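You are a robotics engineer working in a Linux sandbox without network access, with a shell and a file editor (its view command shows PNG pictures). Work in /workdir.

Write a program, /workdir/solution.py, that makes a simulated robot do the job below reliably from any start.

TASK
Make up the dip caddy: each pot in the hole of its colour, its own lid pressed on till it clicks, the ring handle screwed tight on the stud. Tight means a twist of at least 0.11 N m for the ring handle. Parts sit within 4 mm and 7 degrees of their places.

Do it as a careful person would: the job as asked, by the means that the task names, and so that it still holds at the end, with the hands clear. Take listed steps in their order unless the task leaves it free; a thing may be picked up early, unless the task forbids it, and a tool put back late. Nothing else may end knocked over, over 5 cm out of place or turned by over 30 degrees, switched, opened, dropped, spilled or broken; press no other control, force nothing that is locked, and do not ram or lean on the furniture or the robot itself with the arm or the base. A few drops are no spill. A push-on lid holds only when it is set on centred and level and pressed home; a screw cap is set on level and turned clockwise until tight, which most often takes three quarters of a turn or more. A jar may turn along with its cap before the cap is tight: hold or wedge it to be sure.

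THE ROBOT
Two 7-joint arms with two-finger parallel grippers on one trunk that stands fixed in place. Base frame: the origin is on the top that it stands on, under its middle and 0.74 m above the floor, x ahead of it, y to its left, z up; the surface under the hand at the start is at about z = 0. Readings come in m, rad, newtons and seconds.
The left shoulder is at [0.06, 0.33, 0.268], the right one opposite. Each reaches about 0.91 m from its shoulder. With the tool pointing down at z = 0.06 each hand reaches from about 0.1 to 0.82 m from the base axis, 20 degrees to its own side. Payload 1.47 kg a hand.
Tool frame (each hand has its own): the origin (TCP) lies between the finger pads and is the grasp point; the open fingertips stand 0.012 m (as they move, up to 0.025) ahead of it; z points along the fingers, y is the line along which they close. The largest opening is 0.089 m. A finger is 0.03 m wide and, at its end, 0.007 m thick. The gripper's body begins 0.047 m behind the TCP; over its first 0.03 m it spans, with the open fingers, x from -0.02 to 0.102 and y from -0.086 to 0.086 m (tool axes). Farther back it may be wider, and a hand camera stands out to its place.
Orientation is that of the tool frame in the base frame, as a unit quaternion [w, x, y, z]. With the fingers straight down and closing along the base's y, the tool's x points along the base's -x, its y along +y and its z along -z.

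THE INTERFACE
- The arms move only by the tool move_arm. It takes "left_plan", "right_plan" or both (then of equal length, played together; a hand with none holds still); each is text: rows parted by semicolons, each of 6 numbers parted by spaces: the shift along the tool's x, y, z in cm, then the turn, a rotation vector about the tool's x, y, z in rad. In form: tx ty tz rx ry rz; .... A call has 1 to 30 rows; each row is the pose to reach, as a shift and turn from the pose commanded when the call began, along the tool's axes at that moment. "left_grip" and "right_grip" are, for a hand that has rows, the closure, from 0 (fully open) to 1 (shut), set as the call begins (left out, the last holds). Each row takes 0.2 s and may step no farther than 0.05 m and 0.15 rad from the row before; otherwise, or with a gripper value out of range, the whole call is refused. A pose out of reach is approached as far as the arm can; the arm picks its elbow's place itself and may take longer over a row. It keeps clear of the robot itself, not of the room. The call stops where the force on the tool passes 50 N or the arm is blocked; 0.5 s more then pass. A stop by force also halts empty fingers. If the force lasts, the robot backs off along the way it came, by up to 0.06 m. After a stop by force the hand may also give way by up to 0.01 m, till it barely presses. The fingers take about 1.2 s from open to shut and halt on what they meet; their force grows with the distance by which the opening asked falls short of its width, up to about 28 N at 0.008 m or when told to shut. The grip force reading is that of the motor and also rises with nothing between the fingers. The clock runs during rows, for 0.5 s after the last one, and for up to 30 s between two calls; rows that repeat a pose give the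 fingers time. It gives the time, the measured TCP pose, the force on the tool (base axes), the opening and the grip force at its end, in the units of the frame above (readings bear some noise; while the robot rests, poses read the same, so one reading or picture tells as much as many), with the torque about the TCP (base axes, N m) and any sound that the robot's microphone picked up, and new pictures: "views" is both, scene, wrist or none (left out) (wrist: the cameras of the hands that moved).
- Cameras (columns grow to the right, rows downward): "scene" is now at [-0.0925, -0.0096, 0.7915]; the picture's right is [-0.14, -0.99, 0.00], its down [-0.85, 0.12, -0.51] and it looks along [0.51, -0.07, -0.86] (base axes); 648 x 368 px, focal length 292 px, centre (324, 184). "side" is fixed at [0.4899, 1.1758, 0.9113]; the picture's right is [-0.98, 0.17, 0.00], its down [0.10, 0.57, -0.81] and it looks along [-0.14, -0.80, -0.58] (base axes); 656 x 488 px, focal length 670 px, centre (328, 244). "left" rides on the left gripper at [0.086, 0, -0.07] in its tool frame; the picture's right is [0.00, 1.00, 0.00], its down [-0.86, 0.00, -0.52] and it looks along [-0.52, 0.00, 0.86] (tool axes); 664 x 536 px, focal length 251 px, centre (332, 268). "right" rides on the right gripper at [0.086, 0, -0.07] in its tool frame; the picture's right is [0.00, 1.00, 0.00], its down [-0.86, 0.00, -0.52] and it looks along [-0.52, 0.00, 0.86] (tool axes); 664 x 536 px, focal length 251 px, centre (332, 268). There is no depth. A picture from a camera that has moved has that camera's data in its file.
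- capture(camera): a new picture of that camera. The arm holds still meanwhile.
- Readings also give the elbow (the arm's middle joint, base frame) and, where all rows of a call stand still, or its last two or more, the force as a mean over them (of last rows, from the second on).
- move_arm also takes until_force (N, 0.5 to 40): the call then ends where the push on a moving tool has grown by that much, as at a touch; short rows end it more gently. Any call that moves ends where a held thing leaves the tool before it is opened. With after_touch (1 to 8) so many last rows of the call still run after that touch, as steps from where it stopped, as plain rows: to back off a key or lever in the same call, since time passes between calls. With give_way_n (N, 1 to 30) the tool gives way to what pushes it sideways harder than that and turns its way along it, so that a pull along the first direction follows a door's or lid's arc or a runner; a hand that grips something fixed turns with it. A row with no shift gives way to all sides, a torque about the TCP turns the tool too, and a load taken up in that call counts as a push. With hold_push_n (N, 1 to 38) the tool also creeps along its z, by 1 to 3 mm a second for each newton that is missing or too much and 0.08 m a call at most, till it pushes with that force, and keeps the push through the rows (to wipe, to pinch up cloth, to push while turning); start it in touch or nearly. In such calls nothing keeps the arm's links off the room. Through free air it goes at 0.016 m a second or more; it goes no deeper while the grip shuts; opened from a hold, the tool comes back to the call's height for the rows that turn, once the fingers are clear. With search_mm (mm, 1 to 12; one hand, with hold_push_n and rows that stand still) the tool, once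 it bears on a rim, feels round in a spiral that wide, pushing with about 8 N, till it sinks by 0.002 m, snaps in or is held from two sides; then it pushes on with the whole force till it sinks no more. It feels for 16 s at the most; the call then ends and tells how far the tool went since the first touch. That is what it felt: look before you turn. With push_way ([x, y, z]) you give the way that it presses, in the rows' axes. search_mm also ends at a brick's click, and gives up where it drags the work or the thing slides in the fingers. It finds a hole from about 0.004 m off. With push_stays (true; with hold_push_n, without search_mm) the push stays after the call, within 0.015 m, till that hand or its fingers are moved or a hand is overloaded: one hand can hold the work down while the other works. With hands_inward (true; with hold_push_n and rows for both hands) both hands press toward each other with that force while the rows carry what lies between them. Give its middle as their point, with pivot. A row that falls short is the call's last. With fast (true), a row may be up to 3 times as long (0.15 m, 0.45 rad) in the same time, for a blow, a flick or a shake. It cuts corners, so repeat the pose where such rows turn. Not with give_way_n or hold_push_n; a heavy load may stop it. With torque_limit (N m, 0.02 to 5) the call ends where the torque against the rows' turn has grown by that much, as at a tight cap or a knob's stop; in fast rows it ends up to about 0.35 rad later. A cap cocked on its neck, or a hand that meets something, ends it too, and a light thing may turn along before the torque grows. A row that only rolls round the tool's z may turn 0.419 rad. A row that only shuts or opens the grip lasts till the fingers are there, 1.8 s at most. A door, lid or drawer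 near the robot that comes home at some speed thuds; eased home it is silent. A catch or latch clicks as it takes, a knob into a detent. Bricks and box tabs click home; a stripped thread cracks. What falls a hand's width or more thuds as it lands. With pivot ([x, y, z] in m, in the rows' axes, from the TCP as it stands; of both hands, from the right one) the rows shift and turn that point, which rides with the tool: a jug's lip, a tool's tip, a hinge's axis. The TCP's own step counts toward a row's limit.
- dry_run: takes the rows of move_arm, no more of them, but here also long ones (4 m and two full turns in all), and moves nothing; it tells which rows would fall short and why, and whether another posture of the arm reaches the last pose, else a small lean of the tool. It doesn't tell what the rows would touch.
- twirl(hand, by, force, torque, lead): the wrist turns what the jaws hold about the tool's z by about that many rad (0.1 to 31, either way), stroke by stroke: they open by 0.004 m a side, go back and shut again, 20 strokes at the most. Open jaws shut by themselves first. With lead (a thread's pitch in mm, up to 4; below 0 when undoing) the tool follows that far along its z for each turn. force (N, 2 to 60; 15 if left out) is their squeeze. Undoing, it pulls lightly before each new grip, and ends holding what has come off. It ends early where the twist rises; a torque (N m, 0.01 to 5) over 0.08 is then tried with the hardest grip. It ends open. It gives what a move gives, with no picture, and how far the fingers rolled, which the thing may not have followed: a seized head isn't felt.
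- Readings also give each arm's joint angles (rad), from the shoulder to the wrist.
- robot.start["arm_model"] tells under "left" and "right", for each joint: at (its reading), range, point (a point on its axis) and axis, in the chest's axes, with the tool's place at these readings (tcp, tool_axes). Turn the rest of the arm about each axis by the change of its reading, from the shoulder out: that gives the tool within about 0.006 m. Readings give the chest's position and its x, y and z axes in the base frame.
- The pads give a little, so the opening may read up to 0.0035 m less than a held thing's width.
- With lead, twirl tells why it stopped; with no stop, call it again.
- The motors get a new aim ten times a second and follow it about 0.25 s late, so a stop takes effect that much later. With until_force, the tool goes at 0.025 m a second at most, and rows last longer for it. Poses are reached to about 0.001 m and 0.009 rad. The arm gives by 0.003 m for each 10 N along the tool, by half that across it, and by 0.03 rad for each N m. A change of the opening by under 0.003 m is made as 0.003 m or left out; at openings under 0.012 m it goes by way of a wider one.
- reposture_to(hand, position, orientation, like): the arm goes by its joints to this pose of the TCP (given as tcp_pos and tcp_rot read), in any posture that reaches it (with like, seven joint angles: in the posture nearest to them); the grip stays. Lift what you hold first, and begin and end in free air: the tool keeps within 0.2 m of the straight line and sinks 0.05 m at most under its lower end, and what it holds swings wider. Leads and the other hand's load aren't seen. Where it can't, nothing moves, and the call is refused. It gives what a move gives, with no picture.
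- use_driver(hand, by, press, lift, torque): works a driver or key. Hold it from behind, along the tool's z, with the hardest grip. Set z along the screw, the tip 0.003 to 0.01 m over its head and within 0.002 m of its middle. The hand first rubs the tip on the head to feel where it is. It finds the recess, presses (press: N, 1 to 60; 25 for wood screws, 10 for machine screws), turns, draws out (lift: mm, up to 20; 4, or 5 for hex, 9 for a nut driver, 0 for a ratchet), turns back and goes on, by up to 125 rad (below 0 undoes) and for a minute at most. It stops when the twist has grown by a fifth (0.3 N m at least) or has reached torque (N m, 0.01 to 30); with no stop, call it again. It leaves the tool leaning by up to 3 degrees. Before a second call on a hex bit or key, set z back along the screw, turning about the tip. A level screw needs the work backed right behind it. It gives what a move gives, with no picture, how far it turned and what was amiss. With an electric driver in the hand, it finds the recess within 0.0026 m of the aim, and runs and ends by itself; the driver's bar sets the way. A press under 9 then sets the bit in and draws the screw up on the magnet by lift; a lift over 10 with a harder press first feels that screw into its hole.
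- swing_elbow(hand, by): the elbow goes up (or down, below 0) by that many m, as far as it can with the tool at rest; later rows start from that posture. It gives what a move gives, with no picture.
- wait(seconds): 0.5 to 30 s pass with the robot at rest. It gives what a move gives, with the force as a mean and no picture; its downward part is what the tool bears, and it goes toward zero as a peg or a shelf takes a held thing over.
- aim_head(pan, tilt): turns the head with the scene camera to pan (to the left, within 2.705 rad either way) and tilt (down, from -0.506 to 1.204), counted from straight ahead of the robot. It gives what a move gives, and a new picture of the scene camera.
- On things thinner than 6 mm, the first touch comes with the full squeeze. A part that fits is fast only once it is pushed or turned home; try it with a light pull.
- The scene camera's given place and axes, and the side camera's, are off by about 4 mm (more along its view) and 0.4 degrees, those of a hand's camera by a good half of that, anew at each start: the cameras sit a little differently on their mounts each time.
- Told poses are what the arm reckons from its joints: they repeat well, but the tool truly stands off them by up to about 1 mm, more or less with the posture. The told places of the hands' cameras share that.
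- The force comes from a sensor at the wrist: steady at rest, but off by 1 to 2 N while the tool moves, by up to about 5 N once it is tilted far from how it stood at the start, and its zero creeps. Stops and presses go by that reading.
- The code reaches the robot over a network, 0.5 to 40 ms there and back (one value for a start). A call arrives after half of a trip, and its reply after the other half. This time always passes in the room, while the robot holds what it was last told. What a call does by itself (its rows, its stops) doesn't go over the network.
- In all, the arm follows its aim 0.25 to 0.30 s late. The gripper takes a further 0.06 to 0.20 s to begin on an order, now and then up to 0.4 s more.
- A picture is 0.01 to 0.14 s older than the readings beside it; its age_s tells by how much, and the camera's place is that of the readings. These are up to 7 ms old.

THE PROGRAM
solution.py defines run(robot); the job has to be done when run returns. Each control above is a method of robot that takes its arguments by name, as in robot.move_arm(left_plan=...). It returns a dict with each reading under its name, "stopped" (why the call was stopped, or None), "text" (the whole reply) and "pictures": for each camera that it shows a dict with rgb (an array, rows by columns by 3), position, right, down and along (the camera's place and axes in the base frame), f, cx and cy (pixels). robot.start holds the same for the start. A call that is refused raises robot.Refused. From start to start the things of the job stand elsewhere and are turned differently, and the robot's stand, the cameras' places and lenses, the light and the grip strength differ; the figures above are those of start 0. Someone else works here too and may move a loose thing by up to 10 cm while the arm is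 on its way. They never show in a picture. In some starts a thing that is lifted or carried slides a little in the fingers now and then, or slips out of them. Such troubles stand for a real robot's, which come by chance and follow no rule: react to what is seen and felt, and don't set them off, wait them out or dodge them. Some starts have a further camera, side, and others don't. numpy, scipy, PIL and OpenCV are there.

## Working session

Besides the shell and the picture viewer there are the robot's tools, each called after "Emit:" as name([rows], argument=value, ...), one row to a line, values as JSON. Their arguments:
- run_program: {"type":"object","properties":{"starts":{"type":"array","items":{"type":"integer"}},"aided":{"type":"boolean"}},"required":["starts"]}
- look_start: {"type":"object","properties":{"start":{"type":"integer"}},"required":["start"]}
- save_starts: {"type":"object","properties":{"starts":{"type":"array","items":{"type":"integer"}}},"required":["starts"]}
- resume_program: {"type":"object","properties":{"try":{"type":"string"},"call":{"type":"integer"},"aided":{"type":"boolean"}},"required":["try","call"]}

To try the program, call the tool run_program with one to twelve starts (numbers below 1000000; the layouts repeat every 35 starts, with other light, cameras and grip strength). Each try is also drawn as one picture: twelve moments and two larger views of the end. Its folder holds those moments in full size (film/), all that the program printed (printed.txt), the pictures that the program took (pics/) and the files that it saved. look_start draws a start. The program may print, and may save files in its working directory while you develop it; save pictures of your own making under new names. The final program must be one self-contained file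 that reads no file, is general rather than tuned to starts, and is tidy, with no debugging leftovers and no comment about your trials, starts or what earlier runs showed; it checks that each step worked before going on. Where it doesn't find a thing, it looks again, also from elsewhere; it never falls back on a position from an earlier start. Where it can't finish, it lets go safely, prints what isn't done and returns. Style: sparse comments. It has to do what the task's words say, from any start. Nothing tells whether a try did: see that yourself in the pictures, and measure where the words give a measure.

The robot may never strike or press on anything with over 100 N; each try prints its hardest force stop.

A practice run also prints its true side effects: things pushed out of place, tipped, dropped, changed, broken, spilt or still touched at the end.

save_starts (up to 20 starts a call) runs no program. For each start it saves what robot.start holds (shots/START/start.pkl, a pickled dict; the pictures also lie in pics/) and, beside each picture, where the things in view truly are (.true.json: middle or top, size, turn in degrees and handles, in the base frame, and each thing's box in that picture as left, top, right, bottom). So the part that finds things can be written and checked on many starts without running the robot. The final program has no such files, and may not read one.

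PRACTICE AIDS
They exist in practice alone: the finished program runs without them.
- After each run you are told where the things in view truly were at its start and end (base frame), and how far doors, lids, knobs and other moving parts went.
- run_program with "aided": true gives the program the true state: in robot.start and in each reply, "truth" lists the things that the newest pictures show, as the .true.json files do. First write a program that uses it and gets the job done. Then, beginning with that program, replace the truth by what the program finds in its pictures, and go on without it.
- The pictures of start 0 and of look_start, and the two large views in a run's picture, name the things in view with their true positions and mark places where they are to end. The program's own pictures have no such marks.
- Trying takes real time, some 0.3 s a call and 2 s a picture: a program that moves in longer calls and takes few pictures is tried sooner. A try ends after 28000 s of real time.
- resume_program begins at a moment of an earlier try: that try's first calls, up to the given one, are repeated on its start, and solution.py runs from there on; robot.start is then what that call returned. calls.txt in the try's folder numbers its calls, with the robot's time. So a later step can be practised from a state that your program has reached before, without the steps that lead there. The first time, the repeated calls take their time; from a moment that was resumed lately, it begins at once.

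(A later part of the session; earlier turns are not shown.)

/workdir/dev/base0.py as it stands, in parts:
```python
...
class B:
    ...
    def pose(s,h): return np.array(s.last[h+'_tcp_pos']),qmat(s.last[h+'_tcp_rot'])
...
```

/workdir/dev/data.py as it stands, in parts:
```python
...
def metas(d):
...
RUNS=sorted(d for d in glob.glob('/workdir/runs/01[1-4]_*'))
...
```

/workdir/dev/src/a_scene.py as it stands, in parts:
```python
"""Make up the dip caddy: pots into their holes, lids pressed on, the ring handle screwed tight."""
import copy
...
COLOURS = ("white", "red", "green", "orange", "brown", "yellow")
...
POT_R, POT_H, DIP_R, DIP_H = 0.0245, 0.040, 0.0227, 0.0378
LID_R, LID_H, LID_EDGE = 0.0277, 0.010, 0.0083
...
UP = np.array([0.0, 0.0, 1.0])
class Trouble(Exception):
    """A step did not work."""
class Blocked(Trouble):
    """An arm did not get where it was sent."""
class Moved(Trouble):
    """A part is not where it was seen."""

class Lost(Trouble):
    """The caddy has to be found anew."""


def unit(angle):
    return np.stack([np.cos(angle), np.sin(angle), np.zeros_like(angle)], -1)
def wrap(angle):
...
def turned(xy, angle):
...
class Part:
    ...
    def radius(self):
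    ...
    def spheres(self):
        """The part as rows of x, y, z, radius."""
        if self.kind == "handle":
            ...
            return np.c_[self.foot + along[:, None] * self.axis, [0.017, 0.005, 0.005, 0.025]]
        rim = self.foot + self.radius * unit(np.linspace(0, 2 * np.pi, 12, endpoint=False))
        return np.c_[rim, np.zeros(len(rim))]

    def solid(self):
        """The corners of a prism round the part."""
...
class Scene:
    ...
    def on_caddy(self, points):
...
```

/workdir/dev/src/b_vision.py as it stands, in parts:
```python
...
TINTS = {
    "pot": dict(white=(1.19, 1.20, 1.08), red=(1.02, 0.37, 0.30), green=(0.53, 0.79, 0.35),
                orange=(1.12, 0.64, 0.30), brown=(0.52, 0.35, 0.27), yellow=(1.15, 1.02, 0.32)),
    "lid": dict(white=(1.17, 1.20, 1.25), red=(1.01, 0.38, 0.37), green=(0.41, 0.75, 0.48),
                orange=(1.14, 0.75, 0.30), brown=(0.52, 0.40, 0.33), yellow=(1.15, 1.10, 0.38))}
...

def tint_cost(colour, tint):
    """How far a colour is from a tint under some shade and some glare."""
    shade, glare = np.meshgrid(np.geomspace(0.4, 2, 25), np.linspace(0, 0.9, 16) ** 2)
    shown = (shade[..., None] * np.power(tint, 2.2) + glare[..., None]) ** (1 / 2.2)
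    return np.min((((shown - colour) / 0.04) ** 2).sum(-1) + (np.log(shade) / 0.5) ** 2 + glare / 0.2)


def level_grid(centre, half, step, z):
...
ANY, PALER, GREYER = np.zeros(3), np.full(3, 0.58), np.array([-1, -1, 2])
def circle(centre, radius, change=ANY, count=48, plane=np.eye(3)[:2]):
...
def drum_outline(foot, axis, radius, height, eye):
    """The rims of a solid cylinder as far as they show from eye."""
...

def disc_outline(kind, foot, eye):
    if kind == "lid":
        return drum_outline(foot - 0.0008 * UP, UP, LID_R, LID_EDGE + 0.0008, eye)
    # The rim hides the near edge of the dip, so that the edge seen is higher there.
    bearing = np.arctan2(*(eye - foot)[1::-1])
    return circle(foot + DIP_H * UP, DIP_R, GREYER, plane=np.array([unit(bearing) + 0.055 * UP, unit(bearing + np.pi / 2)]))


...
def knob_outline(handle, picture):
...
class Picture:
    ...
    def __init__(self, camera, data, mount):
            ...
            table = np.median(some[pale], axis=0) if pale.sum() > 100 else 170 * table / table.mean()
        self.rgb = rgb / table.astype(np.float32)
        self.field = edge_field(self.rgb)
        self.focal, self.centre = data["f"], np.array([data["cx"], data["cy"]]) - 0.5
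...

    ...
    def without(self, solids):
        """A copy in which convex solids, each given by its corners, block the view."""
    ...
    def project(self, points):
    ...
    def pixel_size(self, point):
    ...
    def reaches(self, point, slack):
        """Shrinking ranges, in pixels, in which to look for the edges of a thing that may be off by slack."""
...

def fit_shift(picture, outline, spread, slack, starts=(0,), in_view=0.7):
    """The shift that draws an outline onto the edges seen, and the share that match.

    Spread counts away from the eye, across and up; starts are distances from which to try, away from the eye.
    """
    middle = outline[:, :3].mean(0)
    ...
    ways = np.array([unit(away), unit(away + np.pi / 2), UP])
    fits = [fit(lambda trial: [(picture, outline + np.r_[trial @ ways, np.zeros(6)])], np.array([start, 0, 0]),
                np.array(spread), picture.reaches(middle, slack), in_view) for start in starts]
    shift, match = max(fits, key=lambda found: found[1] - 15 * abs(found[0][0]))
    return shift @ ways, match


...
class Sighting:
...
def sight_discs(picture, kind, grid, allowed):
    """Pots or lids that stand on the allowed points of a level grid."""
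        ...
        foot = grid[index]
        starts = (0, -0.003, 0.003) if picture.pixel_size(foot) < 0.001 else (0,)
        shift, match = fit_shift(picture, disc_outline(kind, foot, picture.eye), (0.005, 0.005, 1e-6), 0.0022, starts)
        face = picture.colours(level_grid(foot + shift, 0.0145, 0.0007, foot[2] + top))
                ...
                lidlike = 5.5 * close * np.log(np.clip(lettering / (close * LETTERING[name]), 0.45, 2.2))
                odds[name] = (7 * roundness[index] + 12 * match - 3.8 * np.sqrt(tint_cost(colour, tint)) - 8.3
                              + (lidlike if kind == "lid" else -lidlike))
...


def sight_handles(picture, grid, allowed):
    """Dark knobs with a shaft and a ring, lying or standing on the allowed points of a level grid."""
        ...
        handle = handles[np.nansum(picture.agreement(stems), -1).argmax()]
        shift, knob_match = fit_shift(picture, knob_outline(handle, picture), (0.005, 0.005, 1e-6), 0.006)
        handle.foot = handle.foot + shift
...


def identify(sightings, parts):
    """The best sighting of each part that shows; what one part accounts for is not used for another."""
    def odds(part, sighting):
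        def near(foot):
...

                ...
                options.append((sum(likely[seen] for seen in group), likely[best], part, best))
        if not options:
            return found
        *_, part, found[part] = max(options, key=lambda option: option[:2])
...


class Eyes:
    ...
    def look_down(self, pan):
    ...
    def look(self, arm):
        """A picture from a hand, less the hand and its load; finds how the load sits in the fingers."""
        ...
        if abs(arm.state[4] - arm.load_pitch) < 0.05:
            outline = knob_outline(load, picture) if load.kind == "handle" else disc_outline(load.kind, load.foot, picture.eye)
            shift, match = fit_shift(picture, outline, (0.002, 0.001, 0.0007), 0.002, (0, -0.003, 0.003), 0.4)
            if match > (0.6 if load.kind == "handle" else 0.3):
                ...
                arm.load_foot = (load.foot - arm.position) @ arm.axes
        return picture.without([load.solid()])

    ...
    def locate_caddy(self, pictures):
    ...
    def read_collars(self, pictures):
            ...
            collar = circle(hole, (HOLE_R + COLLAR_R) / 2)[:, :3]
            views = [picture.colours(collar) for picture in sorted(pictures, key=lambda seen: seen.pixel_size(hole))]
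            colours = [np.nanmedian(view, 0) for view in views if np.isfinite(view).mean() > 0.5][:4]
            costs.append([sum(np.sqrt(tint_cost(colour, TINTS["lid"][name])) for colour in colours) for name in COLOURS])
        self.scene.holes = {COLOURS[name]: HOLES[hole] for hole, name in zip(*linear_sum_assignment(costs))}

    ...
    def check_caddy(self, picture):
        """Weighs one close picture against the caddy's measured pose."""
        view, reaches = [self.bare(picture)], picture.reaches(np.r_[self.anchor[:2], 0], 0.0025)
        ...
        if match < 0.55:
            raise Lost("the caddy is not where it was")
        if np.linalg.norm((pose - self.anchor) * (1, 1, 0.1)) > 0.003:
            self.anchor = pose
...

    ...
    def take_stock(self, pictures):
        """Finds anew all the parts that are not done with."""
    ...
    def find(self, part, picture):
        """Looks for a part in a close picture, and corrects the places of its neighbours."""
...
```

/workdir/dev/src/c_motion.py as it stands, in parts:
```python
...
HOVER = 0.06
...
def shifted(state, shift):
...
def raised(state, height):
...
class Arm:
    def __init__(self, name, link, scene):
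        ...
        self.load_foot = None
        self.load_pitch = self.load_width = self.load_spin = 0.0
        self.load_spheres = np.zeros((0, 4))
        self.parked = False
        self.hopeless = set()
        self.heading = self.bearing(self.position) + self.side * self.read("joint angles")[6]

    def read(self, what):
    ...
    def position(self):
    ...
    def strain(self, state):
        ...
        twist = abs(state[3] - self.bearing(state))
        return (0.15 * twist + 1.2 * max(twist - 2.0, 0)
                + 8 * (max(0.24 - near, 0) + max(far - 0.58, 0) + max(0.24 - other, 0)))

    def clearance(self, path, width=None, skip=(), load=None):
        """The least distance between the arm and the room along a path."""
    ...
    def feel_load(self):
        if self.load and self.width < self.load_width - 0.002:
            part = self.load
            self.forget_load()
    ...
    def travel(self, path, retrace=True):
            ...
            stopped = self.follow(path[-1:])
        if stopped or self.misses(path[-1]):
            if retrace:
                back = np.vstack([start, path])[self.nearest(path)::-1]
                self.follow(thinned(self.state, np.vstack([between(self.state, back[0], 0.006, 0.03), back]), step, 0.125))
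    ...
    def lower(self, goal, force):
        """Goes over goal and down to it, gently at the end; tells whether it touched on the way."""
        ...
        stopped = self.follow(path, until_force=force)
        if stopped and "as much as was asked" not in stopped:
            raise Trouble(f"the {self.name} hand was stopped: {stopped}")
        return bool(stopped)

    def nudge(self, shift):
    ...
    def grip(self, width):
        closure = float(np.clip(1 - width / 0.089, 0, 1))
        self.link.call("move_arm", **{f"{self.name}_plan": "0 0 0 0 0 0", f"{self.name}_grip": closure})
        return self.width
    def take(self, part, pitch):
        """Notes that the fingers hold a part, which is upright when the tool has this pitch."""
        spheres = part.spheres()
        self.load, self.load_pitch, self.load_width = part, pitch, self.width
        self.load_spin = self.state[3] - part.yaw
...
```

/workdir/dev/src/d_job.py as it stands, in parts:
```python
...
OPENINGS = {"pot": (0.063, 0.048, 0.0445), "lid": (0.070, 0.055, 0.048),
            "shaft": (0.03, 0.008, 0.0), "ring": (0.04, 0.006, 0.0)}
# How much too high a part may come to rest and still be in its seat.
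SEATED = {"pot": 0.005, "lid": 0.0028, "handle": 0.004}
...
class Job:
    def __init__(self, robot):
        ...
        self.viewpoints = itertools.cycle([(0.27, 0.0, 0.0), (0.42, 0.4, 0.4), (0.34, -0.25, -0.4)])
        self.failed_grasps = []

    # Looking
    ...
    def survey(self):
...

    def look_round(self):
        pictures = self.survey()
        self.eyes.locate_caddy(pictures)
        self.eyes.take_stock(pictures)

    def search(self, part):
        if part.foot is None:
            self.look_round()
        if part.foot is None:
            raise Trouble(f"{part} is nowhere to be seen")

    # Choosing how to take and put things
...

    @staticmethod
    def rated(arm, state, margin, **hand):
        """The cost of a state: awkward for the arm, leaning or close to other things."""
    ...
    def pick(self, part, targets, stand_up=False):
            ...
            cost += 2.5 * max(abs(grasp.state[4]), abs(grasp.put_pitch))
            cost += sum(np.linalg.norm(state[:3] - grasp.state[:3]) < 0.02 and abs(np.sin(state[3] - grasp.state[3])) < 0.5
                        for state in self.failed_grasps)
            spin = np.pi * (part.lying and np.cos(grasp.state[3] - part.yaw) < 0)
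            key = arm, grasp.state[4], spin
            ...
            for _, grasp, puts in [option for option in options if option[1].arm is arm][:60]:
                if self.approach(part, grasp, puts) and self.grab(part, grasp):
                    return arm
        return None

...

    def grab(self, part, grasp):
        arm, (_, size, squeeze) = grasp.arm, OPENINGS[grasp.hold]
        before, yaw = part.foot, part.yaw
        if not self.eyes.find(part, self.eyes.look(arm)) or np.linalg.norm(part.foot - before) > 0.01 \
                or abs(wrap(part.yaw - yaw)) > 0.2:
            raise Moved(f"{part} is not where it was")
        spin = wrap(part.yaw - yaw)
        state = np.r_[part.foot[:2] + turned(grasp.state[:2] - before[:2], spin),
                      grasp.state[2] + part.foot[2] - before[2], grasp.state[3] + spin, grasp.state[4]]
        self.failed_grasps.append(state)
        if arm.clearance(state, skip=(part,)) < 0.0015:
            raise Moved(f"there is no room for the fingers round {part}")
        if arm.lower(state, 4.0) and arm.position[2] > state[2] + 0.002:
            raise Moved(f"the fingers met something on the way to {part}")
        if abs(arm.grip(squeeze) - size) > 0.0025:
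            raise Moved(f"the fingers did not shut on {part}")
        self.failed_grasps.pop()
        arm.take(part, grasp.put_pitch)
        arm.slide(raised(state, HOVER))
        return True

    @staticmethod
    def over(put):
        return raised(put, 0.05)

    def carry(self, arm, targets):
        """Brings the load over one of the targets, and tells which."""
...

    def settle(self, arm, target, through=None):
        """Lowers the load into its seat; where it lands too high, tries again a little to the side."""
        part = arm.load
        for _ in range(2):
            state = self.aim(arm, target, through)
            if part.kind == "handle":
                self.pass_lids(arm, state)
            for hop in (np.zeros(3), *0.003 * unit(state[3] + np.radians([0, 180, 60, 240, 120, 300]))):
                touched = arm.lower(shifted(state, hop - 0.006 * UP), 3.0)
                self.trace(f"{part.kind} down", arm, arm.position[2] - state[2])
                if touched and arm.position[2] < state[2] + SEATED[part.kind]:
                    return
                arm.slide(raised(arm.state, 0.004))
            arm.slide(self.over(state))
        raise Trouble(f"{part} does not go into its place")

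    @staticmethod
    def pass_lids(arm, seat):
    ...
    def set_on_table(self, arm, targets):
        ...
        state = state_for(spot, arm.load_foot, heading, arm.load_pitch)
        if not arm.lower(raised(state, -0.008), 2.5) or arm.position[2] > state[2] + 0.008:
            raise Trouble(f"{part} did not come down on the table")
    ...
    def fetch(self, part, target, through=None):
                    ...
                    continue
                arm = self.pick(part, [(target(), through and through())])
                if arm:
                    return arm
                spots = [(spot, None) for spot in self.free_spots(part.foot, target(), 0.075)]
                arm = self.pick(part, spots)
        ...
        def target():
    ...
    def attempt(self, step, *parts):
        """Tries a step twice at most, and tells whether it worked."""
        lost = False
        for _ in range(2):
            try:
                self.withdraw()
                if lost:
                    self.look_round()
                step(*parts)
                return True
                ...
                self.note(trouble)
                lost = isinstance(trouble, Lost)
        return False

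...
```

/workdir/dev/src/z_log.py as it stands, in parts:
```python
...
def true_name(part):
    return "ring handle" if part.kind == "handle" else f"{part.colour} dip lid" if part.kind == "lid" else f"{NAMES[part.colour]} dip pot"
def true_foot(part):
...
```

```bash
cd /workdir && python3 - <<'EOF'
p='dev/src/b_vision.py'; s=open(p).read()
s=s.replace('''def tint_cost(colour, tint):
    """How far a colour is from a tint under some shade and some glare."""''','''def tint_cost(colour, tint, ceiling):
    """How far a colour is from a tint under some shade and some glare, in a picture that clips at ceiling."""''')
s=s.replace("    shown = (shade[..., None] * np.power(tint, 2.2) + glare[..., None]) ** (1 / 2.2)\n","    shown = np.minimum((shade[..., None] * np.power(tint, 2.2) + glare[..., None]) ** (1 / 2.2), ceiling)\n")
s=s.replace('''def disc_outline(kind, foot, eye):
    if kind == "lid":
        return drum_outline(foot - 0.0008 * UP, UP, LID_R, LID_EDGE + 0.0008, eye)
    # The rim hides the near edge of the dip, so that the edge seen is higher there.
    bearing = np.arctan2(*(eye - foot)[1::-1])
    return circle(foot + DIP_H * UP, DIP_R, GREYER, plane=np.array([unit(bearing) + 0.055 * UP, unit(bearing + np.pi / 2)]))
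''','''def disc_outline(kind, foot, picture):
    if kind == "lid":
        return drum_outline(foot - 0.0008 * UP, UP, LID_R, LID_EDGE + 0.0008, picture.eye)
    # The rim hides the near edge of the dip, so that the edge seen is higher there.
    bearing = np.arctan2(*(picture.eye - foot)[1::-1])
    plane = np.array([unit(bearing) + 0.055 * UP, unit(bearing + np.pi / 2)])
    face = picture.colours(circle(foot + DIP_H * UP, DIP_R / 2)[:, :3])
    bleached = (face > picture.ceiling * (0.96, 0.96, 0.8)).all(1).sum() > np.isfinite(face[:, 0]).sum() / 2
    return circle(foot + DIP_H * UP, DIP_R, -PALER if bleached else GREYER, plane=plane)
''')
s=s.replace("disc_outline(kind, foot, picture.eye)","disc_outline(kind, foot, picture)").replace("disc_outline(load.kind, load.foot, picture.eye)","disc_outline(load.kind, load.foot, picture)")
s=s.replace("        self.rgb = rgb / table.astype(np.float32)\n","        self.rgb, self.ceiling = rgb / table.astype(np.float32), 254 / table\n")
s=s.replace("tint_cost(colour, tint))","tint_cost(colour, tint, picture.ceiling))")
s=s.replace('''            views = [picture.colours(collar) for picture in sorted(pictures, key=lambda seen: seen.pixel_size(hole))]
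            colours = [np.nanmedian(view, 0) for view in views if np.isfinite(view).mean() > 0.5][:4]
            costs.append([sum(np.sqrt(tint_cost(colour, TINTS["lid"][name])) for colour in colours) for name in COLOURS])
''','''            views = [picture for picture in pictures if np.isfinite(picture.colours(collar)).mean() > 0.5]
            views.sort(key=lambda view: view.pixel_size(hole))
            costs.append([sum(np.sqrt(tint_cost(np.nanmedian(view.colours(collar), 0), TINTS["lid"][name], view.ceiling))
                              for view in views[:4]) for name in COLOURS])
''')
s=s.replace('''def fit_shift(picture, outline, spread, slack, starts=(0,), in_view=0.7):
    """The shift that draws an outline onto the edges seen, and the share that match.

    Spread counts away from the eye, across and up; starts are distances from which to try, away from the eye.
    """''','''def fit_shift(picture, outline, spread, slack, aways=(0,), ups=(0,), in_view=0.7):
    """The shift that draws an outline onto the edges seen, and the share that match.

    The spread counts away from the eye, across and up; the fit is tried from each of the shifts away and up.
    """''')
s=s.replace('''np.array([start, 0, 0]),
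                np.array(spread), picture.reaches(middle, slack), in_view) for start in starts]
    shift, match = max(fits, key=lambda found: found[1] - 15 * abs(found[0][0]))''','''np.array([far, 0, up]),
                np.array(spread), picture.reaches(middle, slack), in_view) for far in aways for up in ups]
    shift, match = max(fits, key=lambda found: found[1] - 15 * np.linalg.norm(found[0]))''')
s=s.replace("0.002, (0, -0.003, 0.003), 0.4)","0.002, (0, -0.003, 0.003), (0,), 0.4)")
s=s.replace("starts = (0, -0.003, 0.003) if","aways = (0, -0.003, 0.003) if").replace("0.0022, starts)","0.0022, aways)")
open(p,'w').write(s)
EOF
sed -i "s#^RUNS=.*#RUNS=sorted(glob.glob('/workdir/runs/01[1-4]_*')); NEW=sorted(d for d in glob.glob('/workdir/runs/0[2-9]*_*') if os.path.exists(d+'/states'))#" dev/data.py
cat > /tmp/t.py <<'EOF'
exec(open('/workdir/dev/vis.py').read())
d='/workdir/runs/020_start18'; M=metas(d); mo=mounts(d); f=np.array([.174,.391,0.]); ims=[]
for m in M:
    if m['tag'] not in('survey','calibrate') and 'white pot' not in m['part']: continue
    if m['readings']['clock']>430: break
    p=load(m,mo[m['camera']]); u=p.project(f+DIP_H*UP)
    if not(0<u[0]<p.rgb.shape[1] and 0<u[1]<p.rgb.shape[0]) or 'garlic dip pot' not in m['seen'] or m['camera']=='right': continue
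    g=level_grid(f,.06,.0025 if p.eye[2]>.3 else .0015,0)
    S=[s for s in sight_discs(p,'pot',g,1) if np.linalg.norm(s.part.foot-f)<.015]; S2=[s for s in sight_discs(p,'lid',level_grid(f,.1,.0025,0),1)]
    print(m['camera'],m['tag'],m['readings']['clock'],[(round(float(s.odds['white']),1),((s.part.foot-f)*1e3).round(1)) for s in S],'lid',[round(float(s.odds['white']),1) for s in S2][:2],p.ceiling.round(2))
EOF
python3 /tmp/t.py
cat > /tmp/t2.py <<'EOF'
exec(open('/workdir/dev/vis.py').read())
import collections
rng=np.random.default_rng(0); E=collections.defaultdict(list)
for d in NEW:
    mo=mounts(d)
    for m in metas(d):
        if not m['held'] or m['tag']!='aim' or 'handle' in m['part']: continue
        p=load(m,mo[m['camera']]); f=tfoot(m); k=m['part'].split()[-1]; P,R,w=hand(m); h=unit(np.arctan2(R[0,1],-R[1,1]))
        for slide in (0,1):
            a=rng.uniform(0,7); dd=(np.cos(a)*h+np.sin(a)*UP)*rng.uniform(.004,.009) if slide else h*rng.normal()*.0006+UP*rng.normal()*.0004
            o=disc_outline(k,f+dd,p); s1,m1=fit_shift(p,o,(.002,.001,.0007),.002,(0,-.003,.003),(0,),.4)
            G=np.arange(-3,4)*.003; s2,m2=fit_shift(p,o,(.002,.001,.002),.002,G,G,.4)
            E[k,slide].append([m1,m2,(dd+s1)@h*1e3,(dd+s1)[2]*1e3,(dd+s2)@h*1e3,(dd+s2)[2]*1e3])
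for k,v in E.items():
    v=np.array(v); print(k,len(v))
    for n,x in zip(('m1','m2','m2-m1','ex1','ez1','ex2','ez2'),(v[:,0],v[:,1],v[:,1]-v[:,0],*v[:,2:].T)): print('   ',n,np.percentile(x,[0,5,25,50,75,95,100]).round(2))
EOF
time python3 /tmp/t2.py
```

```text
left survey 19.4 [(3.6, array([ 0.6, -4.8, -0. ]))] lid [-4.4] [0.99 1.   1.07]
left survey 21.6 [(4.5, array([1.3, 1.8, 0. ]))] lid [-0.9, -35.8] [1.   1.   1.07]
left survey 23.9 [(5.3, array([0.4, 1.5, 0. ]))] lid [-5.3] [1.05 1.07 1.14]
left survey 26.1 [(4.3, array([-2.9, -1. ,  0. ]))] lid [-11.2] [1.   1.02 1.09]
scene survey 44.1 [] lid [] [1.38 1.47 1.56]
left calibrate 77.3 [(4.8, array([ 0.3, -7. , -0. ]))] lid [-4.1, -15.1] [1.   1.   1.08]
left calibrate 81.0 [(5.1, array([-1.1, -0.1,  0. ]))] lid [-11.1] [1.07 1.11 1.21]
left survey 102.2 [(5.8, array([ 2.1, -4.1, -0. ]))] lid [-1.2, -57.1] [1.   1.02 1.1 ]
left survey 104.7 [(4.0, array([ 4.1,  2.6, -0. ]))] lid [1.4, -36.5] [0.99 0.99 1.  ]
left survey 107.1 [(5.4, array([-0.3, -3.3,  0. ]))] lid [-7.3, -57.6] [1.01 1.04 1.11]
left survey 109.9 [(4.0, array([ 3.7, -4. ,  0. ]))] lid [-7.9] [0.99 1.   1.05]
scene survey 130.9 [] lid [] [1.39 1.48 1.57]
left survey 144.9 [] lid [] [0.99 0.99 0.99]
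left survey 147.9 [(4.6, array([ 2.5, -3.5,  0. ]))] lid [0.4, -57.6] [0.99 1.   1.04]
left survey 150.2 [(6.9, array([2. , 1.4, 0. ]))] lid [-4.0, -19.1] [1.06 1.08 1.16]
left survey 152.4 [(2.2, array([-0.1,  2.3, -0. ]))] lid [-6.8] [0.99 0.99 1.04]
scene survey 173.9 [] lid [] [1.37 1.47 1.56]
left survey 300.9 [] lid [] [0.99 1.   1.03]
left survey 303.2 [(4.7, array([1.1, 1.6, 0. ]))] lid [0.1] [1.   1.   1.08]
left survey 305.4 [(3.0, array([0.2, 2.6, 0. ]))] lid [-1.3] [0.99 0.99 1.  ]
left survey 307.8 [] lid [] [0.99 0.99 1.03]
scene survey 326.5 [(6.3, array([-0.5, -1. , -0. ]))] lid [-16.7] [1.37 1.47 1.55]
left grab 339.1 [(5.9, array([-1. , -0.9,  0. ]))] lid [-6.4] [1.05 1.08 1.17]
left survey 343.4 [(5.8, array([ 1. , -3.5,  0. ]))] lid [-5.0] [1.03 1.06 1.14]
left survey 346.6 [(3.1, array([-2.3,  1.7,  0. ]))] lid [-0.0] [0.99 0.99 1.  ]
left survey 350.0 [(2.2, array([-0.4,  4.8, -0. ]))] lid [-4.6] [0.99 0.99 1.01]
left survey 352.4 [(6.8, array([-0.8, -1.8,  0. ]))] lid [-14.1] [1.02 1.04 1.11]
scene survey 373.6 [(3.9, array([1.6, 1.8, 0. ]))] lid [] [1.39 1.49 1.58]
left grab 384.4 [(4.8, array([-0.6, -0.8,  0. ]))] lid [-5.8] [0.99 1.   1.07]
left survey 388.5 [(5.9, array([-3.4, -6.1,  0. ]))] lid [-2.0] [0.99 0.99 1.03]
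left survey 390.7 [(3.5, array([-1.7, -3.1,  0. ]))] lid [0.0] [0.99 0.99 1.02]
left survey 392.9 [(5.0, array([-1.7, -4. ,  0. ]))] lid [-0.2] [1.   1.03 1.1 ]
left survey 395.2 [(3.6, array([-3.1,  0.1,  0. ]))] lid [-4.3] [0.99 0.99 1.03]
scene survey 414.9 [(5.5, array([-1.1,  0.1,  0. ]))] lid [-16.7] [1.37 1.47 1.57]
left grab 426.8 [(5.8, array([-0.3, -1. ,  0. ]))] lid [-8.1] [1.03 1.06 1.15]
('pot', 0) 49
    m1 [0.69 0.72 0.79 0.83 0.88 0.91 0.94]
    m2 [0.72 0.77 0.85 0.9  0.93 0.95 0.96]
    m2-m1 [-0.    0.    0.02  0.05  0.08  0.13  0.18]
    ex1 [-3.18 -2.01 -1.17 -0.64 -0.23  0.68  1.46]
    ez1 [-1.37 -1.19 -0.83 -0.61 -0.4  -0.08  0.32]
    ex2 [-5.44 -2.75 -1.68 -1.21 -0.76  0.14  0.93]
    ez2 [-2.14 -1.87 -1.5  -1.19 -0.79 -0.4  -0.07]
('pot', 1) 49
    m1 [0.02 0.23 0.38 0.49 0.63 0.79 0.86]
    m2 [0.73 0.76 0.85 0.89 0.93 0.95 0.96]
    m2-m1 [0.06 0.1  0.25 0.39 0.5  0.68 0.89]
    ex1 [-8.22 -5.96 -2.    3.04  5.41  6.66  8.52]
    ez1 [-7.74 -7.24 -4.05  1.57  4.35  6.93  7.84]
    ex2 [-5.96 -2.73 -1.65 -1.28 -0.84  0.38  3.57]
    ez2 [-2.35 -1.9  -1.52 -1.31 -1.   -0.35  1.8 ]
('lid', 0) 49
    m1 [0.22 0.46 0.63 0.68 0.72 0.79 0.86]
    m2 [0.37 0.5  0.64 0.68 0.73 0.8  0.85]
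    m2-m1 [-0.01 -0.01  0.    0.    0.02  0.05  0.19]
    ex1 [-1.68 -0.73 -0.3  -0.04  0.32  0.74  3.63]
    ez1 [-0.38 -0.28  0.06  0.29  0.62  0.93  1.11]
    ex2 [-1.68 -0.76 -0.17  0.1   0.46  1.1   5.76]
    ez2 [-0.41 -0.28  0.04  0.35  0.75  1.46  2.23]
('lid', 1) 49
    m1 [0.1  0.14 0.25 0.31 0.38 0.65 0.83]
    m2 [0.37 0.51 0.65 0.68 0.73 0.79 0.85]
    m2-m1 [0.   0.02 0.3  0.37 0.45 0.54 0.63]
    ex1 [-7.72 -5.7  -2.47  0.79  3.38  6.    7.03]
    ez1 [-8.21 -7.18 -2.78  0.64  3.54  6.21  8.09]
    ex2 [-2.01 -0.82 -0.24  0.16  0.5   1.08  6.03]
    ez2 [-0.43 -0.35 -0.02  0.33  0.82  1.38  2.47]
real	0m23.332s
user	0m22.779s
sys	0m0.368s
```

```bash
cd /workdir && python3 - <<'EOF'
p='dev/src/b_vision.py'; s=open(p).read()
a=s.index('''            outline = knob_outline(load, picture) if load.kind == "handle"'''); b=s.index('        return picture.without([load.solid()])')
s=s[:a]+'''            load.foot = load.foot + sight_load(picture, load)
            arm.load_foot = (load.foot - arm.position) @ arm.axes
'''+s[b:]
s=s.replace('''def identify(sightings, parts):''','''def sight_load(picture, load):
    """How far a held part is from where it was thought to be."""
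    steps = 0.003 * np.arange(-3, 4)
    if load.kind == "handle":
        shift, match = fit_shift(picture, knob_outline(load, picture), (0.002, 0.001, 0.0007), 0.002, steps, (0,), 0.4)
        return shift * (match > 0.6)
    outline = disc_outline(load.kind, load.foot, picture)
    shift, match = fit_shift(picture, outline, (0.002, 0.001, 0.0007), 0.002, steps[2:-2], (0,), 0.4)
    slide, better = fit_shift(picture, outline, (0.002, 0.001, 0.002), 0.002, steps, steps, 0.4)
    if better > match + 0.15:
        return slide * (better > 0.4)
    return shift * (match > 0.3) * (0.5 if load.kind == "pot" else 1)


def identify(sightings, parts):''')
open(p,'w').write(s)
EOF
cat > /tmp/t2.py <<'EOF'
exec(open('/workdir/dev/vis.py').read())
import collections
src=open('/workdir/dev/src/b_vision.py').read(); a=src.index('def sight_handles'); base=src[a:src.index('def sight_load')]
V={'old':base,'multi':base.replace("(0.005, 0.005, 1e-6), 0.006)","(0.005, 0.005, 1e-6), 0.003, (0, -0.004, 0.004, -0.008, 0.008))"),'multi2':base.replace("(0.005, 0.005, 1e-6), 0.006)","(0.005, 0.005, 1e-6), 0.004, (0, -0.005, 0.005))")}
F={}
for k,v in V.items(): g=dict(globals()); exec(v,g); F[k]=g['sight_handles']
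E=collections.defaultdict(list)
for d in NEW+RUNS[5:]:
    mo=mounts(d) if d in NEW else None
    for m in metas(d):
        if m['held'] or 'ring handle' not in m['seen'] or not (m['tag']=='grab' and 'handle' in m['part'] or m['tag']=='survey' and m['readings']['clock']<60): continue
        p=load(m,mo[m['camera']]) if mo else cal(m); f=tfoot(m,'the ring handle'); t=m['truth']['ring handle']; ly=t['tilt']>45
        g=level_grid(f,.1,.0015 if p.eye[2]<.3 else .0025,0)
        for k,fn in F.items():
            S=[s for s in fn(p,g,1)]; s=max(S,key=lambda s:s.odds['ring'],default=None)
            if s is None: E[m['tag'],ly,k].append([-20,99,99]); continue
            E[m['tag'],ly,k].append([s.odds['ring'],np.linalg.norm(s.part.foot-f)*1e3,abs(np.degrees(wrap((s.part.yaw-np.radians(t['yaw']-90*ly))*(2-ly))/(2-ly)))])
for k,v in sorted(E.items()):
    v=np.array(v); ok=v[:,0]>0; print(k,len(v),'found',ok.sum(),'odds',np.percentile(v[:,0],[0,10,50]).round(1),'err',np.percentile(v[ok,1],[50,90,100]).round(1),'yaw',np.percentile(v[ok,2],[50,90,100]).round(1))
EOF
time python3 /tmp/t2.py
```

```text
('grab', False, 'multi') 26 found 23 odds [-2.3  0.2  2.8] err [0.8 1.6 2.8] yaw [ 2.5  8.8 12.2]
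('grab', False, 'multi2') 26 found 24 odds [-2.1  1.4  2.8] err [0.9 1.6 2.8] yaw [ 2.6  9.2 16. ]
('grab', False, 'old') 26 found 25 odds [-0.6  1.9  2.9] err [0.9 1.6 2.8] yaw [ 2.7  9.2 16. ]
('grab', True, 'multi') 39 found 38 odds [-3.8  0.9  2.8] err [1.4 2.2 3.8] yaw [1.1 2.4 3.6]
('grab', True, 'multi2') 39 found 38 odds [-1.8  1.   2.8] err [1.3 2.1 3.8] yaw [1.1 2.4 3.6]
('grab', True, 'old') 39 found 35 odds [-7.7 -1.1  2.3] err [1.2 1.9 3.5] yaw [1.  2.6 3.6]
('survey', True, 'multi') 233 found 101 odds [-20.  -20.   -5.4] err [ 1.6  4.7 17.3] yaw [ 1.1  5.1 11. ]
('survey', True, 'multi2') 233 found 100 odds [-20.  -20.   -5.8] err [ 1.7  4.8 19.7] yaw [ 1.2  5.5 10.1]
('survey', True, 'old') 233 found 95 odds [-20.  -20.   -6.7] err [ 1.8  6.6 17.7] yaw [1.2 5.3 9.8]
real	1m27.178s
user	1m26.268s
sys	0m0.684s
```

```bash
cd /workdir && python3 - <<'EOF'
p='dev/src/b_vision.py'; s=open(p).read()
s=s.replace("(0.005, 0.005, 1e-6), 0.006)","(0.005, 0.005, 1e-6), 0.004, (0, -0.005, 0.005))")
a=s.index('    def odds(part, sighting):'); b=s.index('        if not options:\n            return found')
s=s[:a]+'''    def near(seen, foot):
        return foot is not None and np.linalg.norm(foot - seen.part.foot) < 0.02

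    found = {}
    while True:
        options = []
        for part in (part for part in parts if part not in found):
            odds = {seen: seen.odds[part.colour] + 4 * near(seen, part.foot) for seen in sightings if seen.part.kind == part.kind}
            likely = [seen for seen in odds if odds[seen] > 0]
            for first in likely:
                group = [seen for seen in likely if near(seen, first.part.foot)]
                best = max(group, key=lambda seen: np.sqrt(odds[seen]) / seen.picture.pixel_size(seen.part.foot))
                misses = sum(near(first, foot) for foot in part.missed_at)
                options.append((sum(odds[seen] for seen in group) / 4 ** misses, odds[best], part, best))
'''+s[b:]
open(p,'w').write(s)

p='dev/src/a_scene.py'; s=open(p).read()
s=s.replace('''        """The part as rows of x, y, z, radius."""''','''        """The room that the part needs while carried, as rows of x, y, z, radius; it may slide down in the fingers."""''')
s=s.replace("        rim = self.foot + self.radius * unit(np.linspace(0, 2 * np.pi, 12, endpoint=False))\n        return np.c_[rim","        rim = self.foot - 0.008 * UP + self.radius * unit(np.linspace(0, 2 * np.pi, 12, endpoint=False))\n        return np.c_[rim")
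open(p,'w').write(s)

p='dev/src/c_motion.py'; s=open(p).read()
s=s.replace("        self.hopeless = set()\n","        self.hopeless = set()\n        self.failures = []\n")
s=s.replace('''        return (0.15 * twist + 1.2 * max(twist - 2.0, 0)
''','''        failures = sum(np.hypot(*(state - other)[:2]) < 0.025 and abs(state[3] - other[3]) < 0.6 for other in self.failures)
        return (0.15 * twist + 1.2 * max(twist - 2.0, 0) + failures
''')
s=s.replace('''        if stopped or self.misses(path[-1]):
            if retrace:''','''        if stopped or self.misses(path[-1]):
            self.failures.append(path[-1])
            if retrace:''')
s=s.replace('''        if stopped and "as much as was asked" not in stopped:
            raise Trouble(f"the {self.name} hand was stopped: {stopped}")
        return bool(stopped)
''','''        if "as much as was asked" not in stopped if stopped else self.misses(goal):
            self.failures.append(goal)
            raise Blocked(f"the {self.name} hand did not get down: {stopped or 'it fell short'}")
        return bool(stopped)
''')
open(p,'w').write(s)

p='dev/src/d_job.py'; s=open(p).read()
s=s.replace('''            cost += sum(np.linalg.norm(state[:3] - grasp.state[:3]) < 0.02 and abs(np.sin(state[3] - grasp.state[3])) < 0.5
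                        for state in self.failed_grasps)
''','').replace("        self.failed_grasps = []\n","")
s=s.replace('"shaft": (0.03, 0.008, 0.0)','"shaft": (0.046, 0.008, 0.0)')
a=s.index('    def grab(self, part, grasp):'); b=s.index('    @staticmethod\n    def over(put):')
s=s[:a]+'''    def grab(self, part, grasp):
        """Takes the part from above it; tells whether the arm got down to it."""
        arm, (_, size, squeeze) = grasp.arm, OPENINGS[grasp.hold]
        before, yaw = part.foot, part.yaw
        if not self.eyes.find(part, self.eyes.look(arm)):
            arm.failures.append(grasp.state)
            raise Moved(f"{part} is not below the hand")
        spin = wrap(part.yaw - yaw)
        if np.linalg.norm(part.foot - before) > 0.01 or abs(spin) > 0.3:
            raise Moved(f"{part} is not where it was")
        state = np.r_[part.foot[:2] + turned(grasp.state[:2] - before[:2], spin),
                      grasp.state[2] + part.foot[2] - before[2], grasp.state[3] + spin, grasp.state[4]]
        try:
            fits = arm.clearance(state, skip=(part,)) > 0.0015 and not (arm.lower(state, 4.0) and arm.misses(state, 0.002))
        except Blocked:
            self.withdraw()
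            return False
        if not fits or abs(arm.grip(squeeze) - size) > 0.0025:
            arm.failures.append(state)
            arm.grip(OPENINGS[grasp.hold][0])
            raise Moved(f"the fingers did not {'shut on' if fits else 'get round'} {part}")
        arm.take(part, grasp.put_pitch)
        arm.slide(raised(state, HOVER))
        return True

'''+s[b:]
a=s.index('    def settle(self'); b=s.index('    @staticmethod\n    def pass_lids')
s=s[:a]+'''    def settle(self, arm, target, through=None):
        """Lowers the load into its seat; where it lands too high, tries again a little to the side."""
        part, state = arm.load, self.aim(arm, target, through)
        if part.kind == "handle":
            self.pass_lids(arm, state)
        for hop in (np.zeros(3), *0.003 * unit(state[3] + np.radians([0, 180, 60, 240, 120, 300]))):
            touched = arm.lower(shifted(state, hop - 0.006 * UP), 3.0)
            self.trace(f"{part.kind} down", arm, arm.position[2] - state[2])
            if not touched:
                break
            if arm.position[2] < state[2] + SEATED[part.kind]:
                return
            arm.slide(raised(arm.state, 0.004))
        arm.slide(self.over(state))
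        raise Trouble(f"{part} does not go into its place")

'''+s[b:]
s=s.replace('''                arm = self.pick(part, [(target(), through and through())])
                if arm:
                    return arm
''','''                # What comes off the caddy may be askew, and is levelled on the table first.
                arm = not self.scene.on_caddy(part.foot) and self.pick(part, [(target(), through and through())])
                if arm:
                    return arm
''')
s=s.replace('''        if not arm.lower(raised(state, -0.008), 2.5) or arm.position[2] > state[2] + 0.008:''','''        if not arm.lower(raised(state, -0.012), 2.5) or arm.position[2] > state[2] + 0.014:''')
open(p,'w').write(s)
EOF
sed -n '/def set_on_table/,/def stand_up/p' dev/src/d_job.py; sed -n '/def withdraw/,/def attempt/p' dev/src/d_job.py
```

```text
    def set_on_table(self, arm, targets):
        part = arm.load
        spot = self.carry(arm, targets)
        self.eyes.look(arm)
        heading = arm.state[3]
        state = state_for(spot, arm.load_foot, heading, arm.load_pitch)
        if not arm.lower(raised(state, -0.012), 2.5) or arm.position[2] > state[2] + 0.014:
            raise Trouble(f"{part} did not come down on the table")
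        if part.kind != "handle":
            self.let_go(arm, arm.width + 0.014)
        elif part.lying:
            part.yaw = heading - arm.load_spin
            self.let_go(arm, 0.03)
        else:
            part.yaw = heading + np.pi / 2
            self.let_go(arm, 0.075, 0.11)
        part.foot[2] = spot[2]

    def fetch(self, part, target, through=None):
        """Takes a part for a place on the caddy, by way of the table where no arm can do it at once."""
        for _ in range(6):
            try:
                self.search(part)
                if part.lying:
                    self.stand_up(part)
                    continue
                # What comes off the caddy may be askew, and is levelled on the table first.
                arm = not self.scene.on_caddy(part.foot) and self.pick(part, [(target(), through and through())])
                if arm:
                    return arm
                spots = [(spot, None) for spot in self.free_spots(part.foot, target(), 0.075)]
                arm = self.pick(part, spots)
                if arm is None:
                    raise Trouble(f"no hand can take {part}")
                self.set_on_table(arm, spots)
            except Moved as trouble:
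                self.note(trouble)
                self.withdraw()
        raise Trouble(f"{part} could not be taken")

    def stand_up(self, handle):
    def withdraw(self):
        """Sets down what a hand still holds and lifts the hands clear."""
        for arm in self.arms:
            if arm.load is not None:
                self.set_on_table(arm, [(spot, None) for spot in self.free_spots(arm.position, self.scene.caddy, 0.06)])
            if arm.position[2] < 0.085:
                arm.slide(raised(arm.state, 0.1 - arm.position[2]))

    def attempt(self, step, *parts):
```

```bash
cd /workdir && cat runs/01[2-5]_*/log.txt runs/020*/log.txt | grep "stroke.*torque grew" | awk '{printf "%s ", $3}'; echo; python3 - <<'EOF'
p='dev/src/c_motion.py'; s=open(p).read()
s=s.replace('''        if "as much as was asked" not in stopped if stopped else self.misses(goal):
            self.failures.append(goal)
            raise Blocked(f"the {self.name} hand did not get down: {stopped or 'it fell short'}")
        return bool(stopped)
''','''        touched = "as much as was asked" in (stopped or "")
        if not touched and (stopped or self.misses(goal)):
            self.failures.append(goal)
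            raise Blocked(f"the {self.name} hand did not get down: {stopped or 'it fell short'}")
        return touched
''')
s=s.replace("        self.load_pitch = self.load_width = self.load_spin = 0.0\n","        self.load_pitch = self.load_spin = self.width_asked = 0.0\n")
s=s.replace("        if self.load and self.width < self.load_width - 0.002:\n","        if self.load and self.width < self.width_asked + 0.001:\n")
s=s.replace("        closure = float(np.clip(1 - width / 0.089, 0, 1))\n","        self.width_asked, closure = width, float(np.clip(1 - width / 0.089, 0, 1))\n")
s=s.replace("self.load, self.load_pitch, self.load_width = part, pitch, self.width","self.load, self.load_pitch = part, pitch")
open(p,'w').write(s)
p='dev/src/y_debug.py'; s=open(p).read()
s=s.replace("self.width < self.load_width - 0.002","self.width < self.width_asked + 0.001")
open(p,'w').write(s)

p='dev/src/a_scene.py'; s=open(p).read()
s=s.replace('''

class Lost(Trouble):
    """The caddy has to be found anew."""
''','')
open(p,'w').write(s)
p='dev/src/b_vision.py'; s=open(p).read()
s=s.replace('''            raise Lost("the caddy is not where it was")
''','''            return self.locate_caddy([picture, self.look_down(0.0)])
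''')
s=s.replace('"""Weighs one close picture against the caddy\'s measured pose."""','"""Weighs one close picture against the caddy\'s measured pose, and seeks the caddy anew if it is gone."""')
open(p,'w').write(s)

p='dev/src/d_job.py'; s=open(p).read()
s=s.replace('''        """Takes the part from above it; tells whether the arm got down to it."""
''','''        """Looks at the part from above the grasp, goes down, shuts the fingers and lifts it."""
''')
s=s.replace('''        try:
            fits = arm.clearance(state, skip=(part,)) > 0.0015 and not (arm.lower(state, 4.0) and arm.misses(state, 0.002))
        except Blocked:
            self.withdraw()
            return False
''','''        fits = arm.clearance(state, skip=(part,)) > 0.0015 and not (arm.lower(state, 4.0) and arm.misses(state, 0.002))
''')
s=s.replace('''        arm.slide(raised(state, HOVER))
        return True
''','''        arm.slide(raised(state, HOVER))
''')
s=s.replace('''                if self.approach(part, grasp, puts) and self.grab(part, grasp):
                    return arm
''','''                if self.approach(part, grasp, puts):
                    self.grab(part, grasp)
                    return arm
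''')
s=s.replace('''        for _ in range(6):
            try:
                self.search(part)''','''        for _ in range(8):
            try:
                self.search(part)''')
s=s.replace("            except Moved as trouble:","            except (Moved, Blocked) as trouble:")
s=s.replace('''        lost = False
        for _ in range(2):
            try:
                self.withdraw()
                if lost:
                    self.look_round()
''','''        for _ in range(2):
            try:
                self.withdraw()
''').replace("                lost = isinstance(trouble, Lost)\n","")
s=s.replace('''    def look_round(self):
        pictures = self.survey()
        self.eyes.locate_caddy(pictures)
        self.eyes.take_stock(pictures)

    def search(self, part):
        if part.foot is None:
            self.look_round()
''','''    def search(self, part):
        if part.foot is None:
            pictures = self.survey()
            self.eyes.locate_caddy(pictures)
            self.eyes.take_stock(pictures)
''')
open(p,'w').write(s)
EOF
sed -n '/def mount_handle/,/# The whole job/p' dev/src/d_job.py
```

```text
18.61 18.68 18.65 18.63 18.66 18.66 18.63 18.71 18.64 18.67 18.69 18.68 18.67 18.63 18.63 18.62 18.62 18.66 18.61 
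    def mount_handle(self, handle):
        def target():
            return np.r_[self.scene.caddy[:2], KNOB_RESTING]

        def lengthwise():
            return self.scene.caddy[2] + np.pi / 2

        arm = self.fetch(handle, target, lengthwise)
        self.eyes.look(arm)
        self.settle(arm, target, lengthwise)
        self.screw(arm, handle)

    def screw(self, arm, handle):
        seat, turned_so_far = arm.state, 0.0
        middle = min(arm.headings(seat, 180, seat[3] + np.pi / 2), key=lambda h: abs(h - arm.bearing(seat)))
        handle.foot = np.r_[self.scene.caddy[:2], KNOB_RESTING]
        arm.forget_load()
        for _ in range(14):
            start = arm.state
            stroke = start[3] - (middle - np.pi / 2)
            if stroke > 0.5:
                stopped = arm.twist(stroke, hold_push_n=4, torque_limit=0.13)
                turned_so_far += start[3] - arm.state[3]
                self.trace(f"stroke {turned_so_far:.2f} {stopped}", arm, arm.position[2] - seat[2])
                if stopped:
                    break
            arm.grip(0.066)
            arm.twist(arm.state[3] - (middle + np.pi / 2), step=0.35)
            depth = THREAD_PITCH * turned_so_far / (2 * np.pi)
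            arm.slide(np.r_[seat[:2], seat[2] - depth, middle + np.pi / 2, 0])
            arm.grip(0)
        else:
            raise Trouble("the handle does not get tight")
        for _ in range(30):
            arm.twist(0.02, rest=1)
            self.trace("tighten", arm, arm.read("moment")[2])
            if arm.read("moment")[2] > TIGHT:
                break
        arm.grip(0.066)
        arm.slide(raised(arm.state, 0.05))
        handle.done = True

    # The whole job
```

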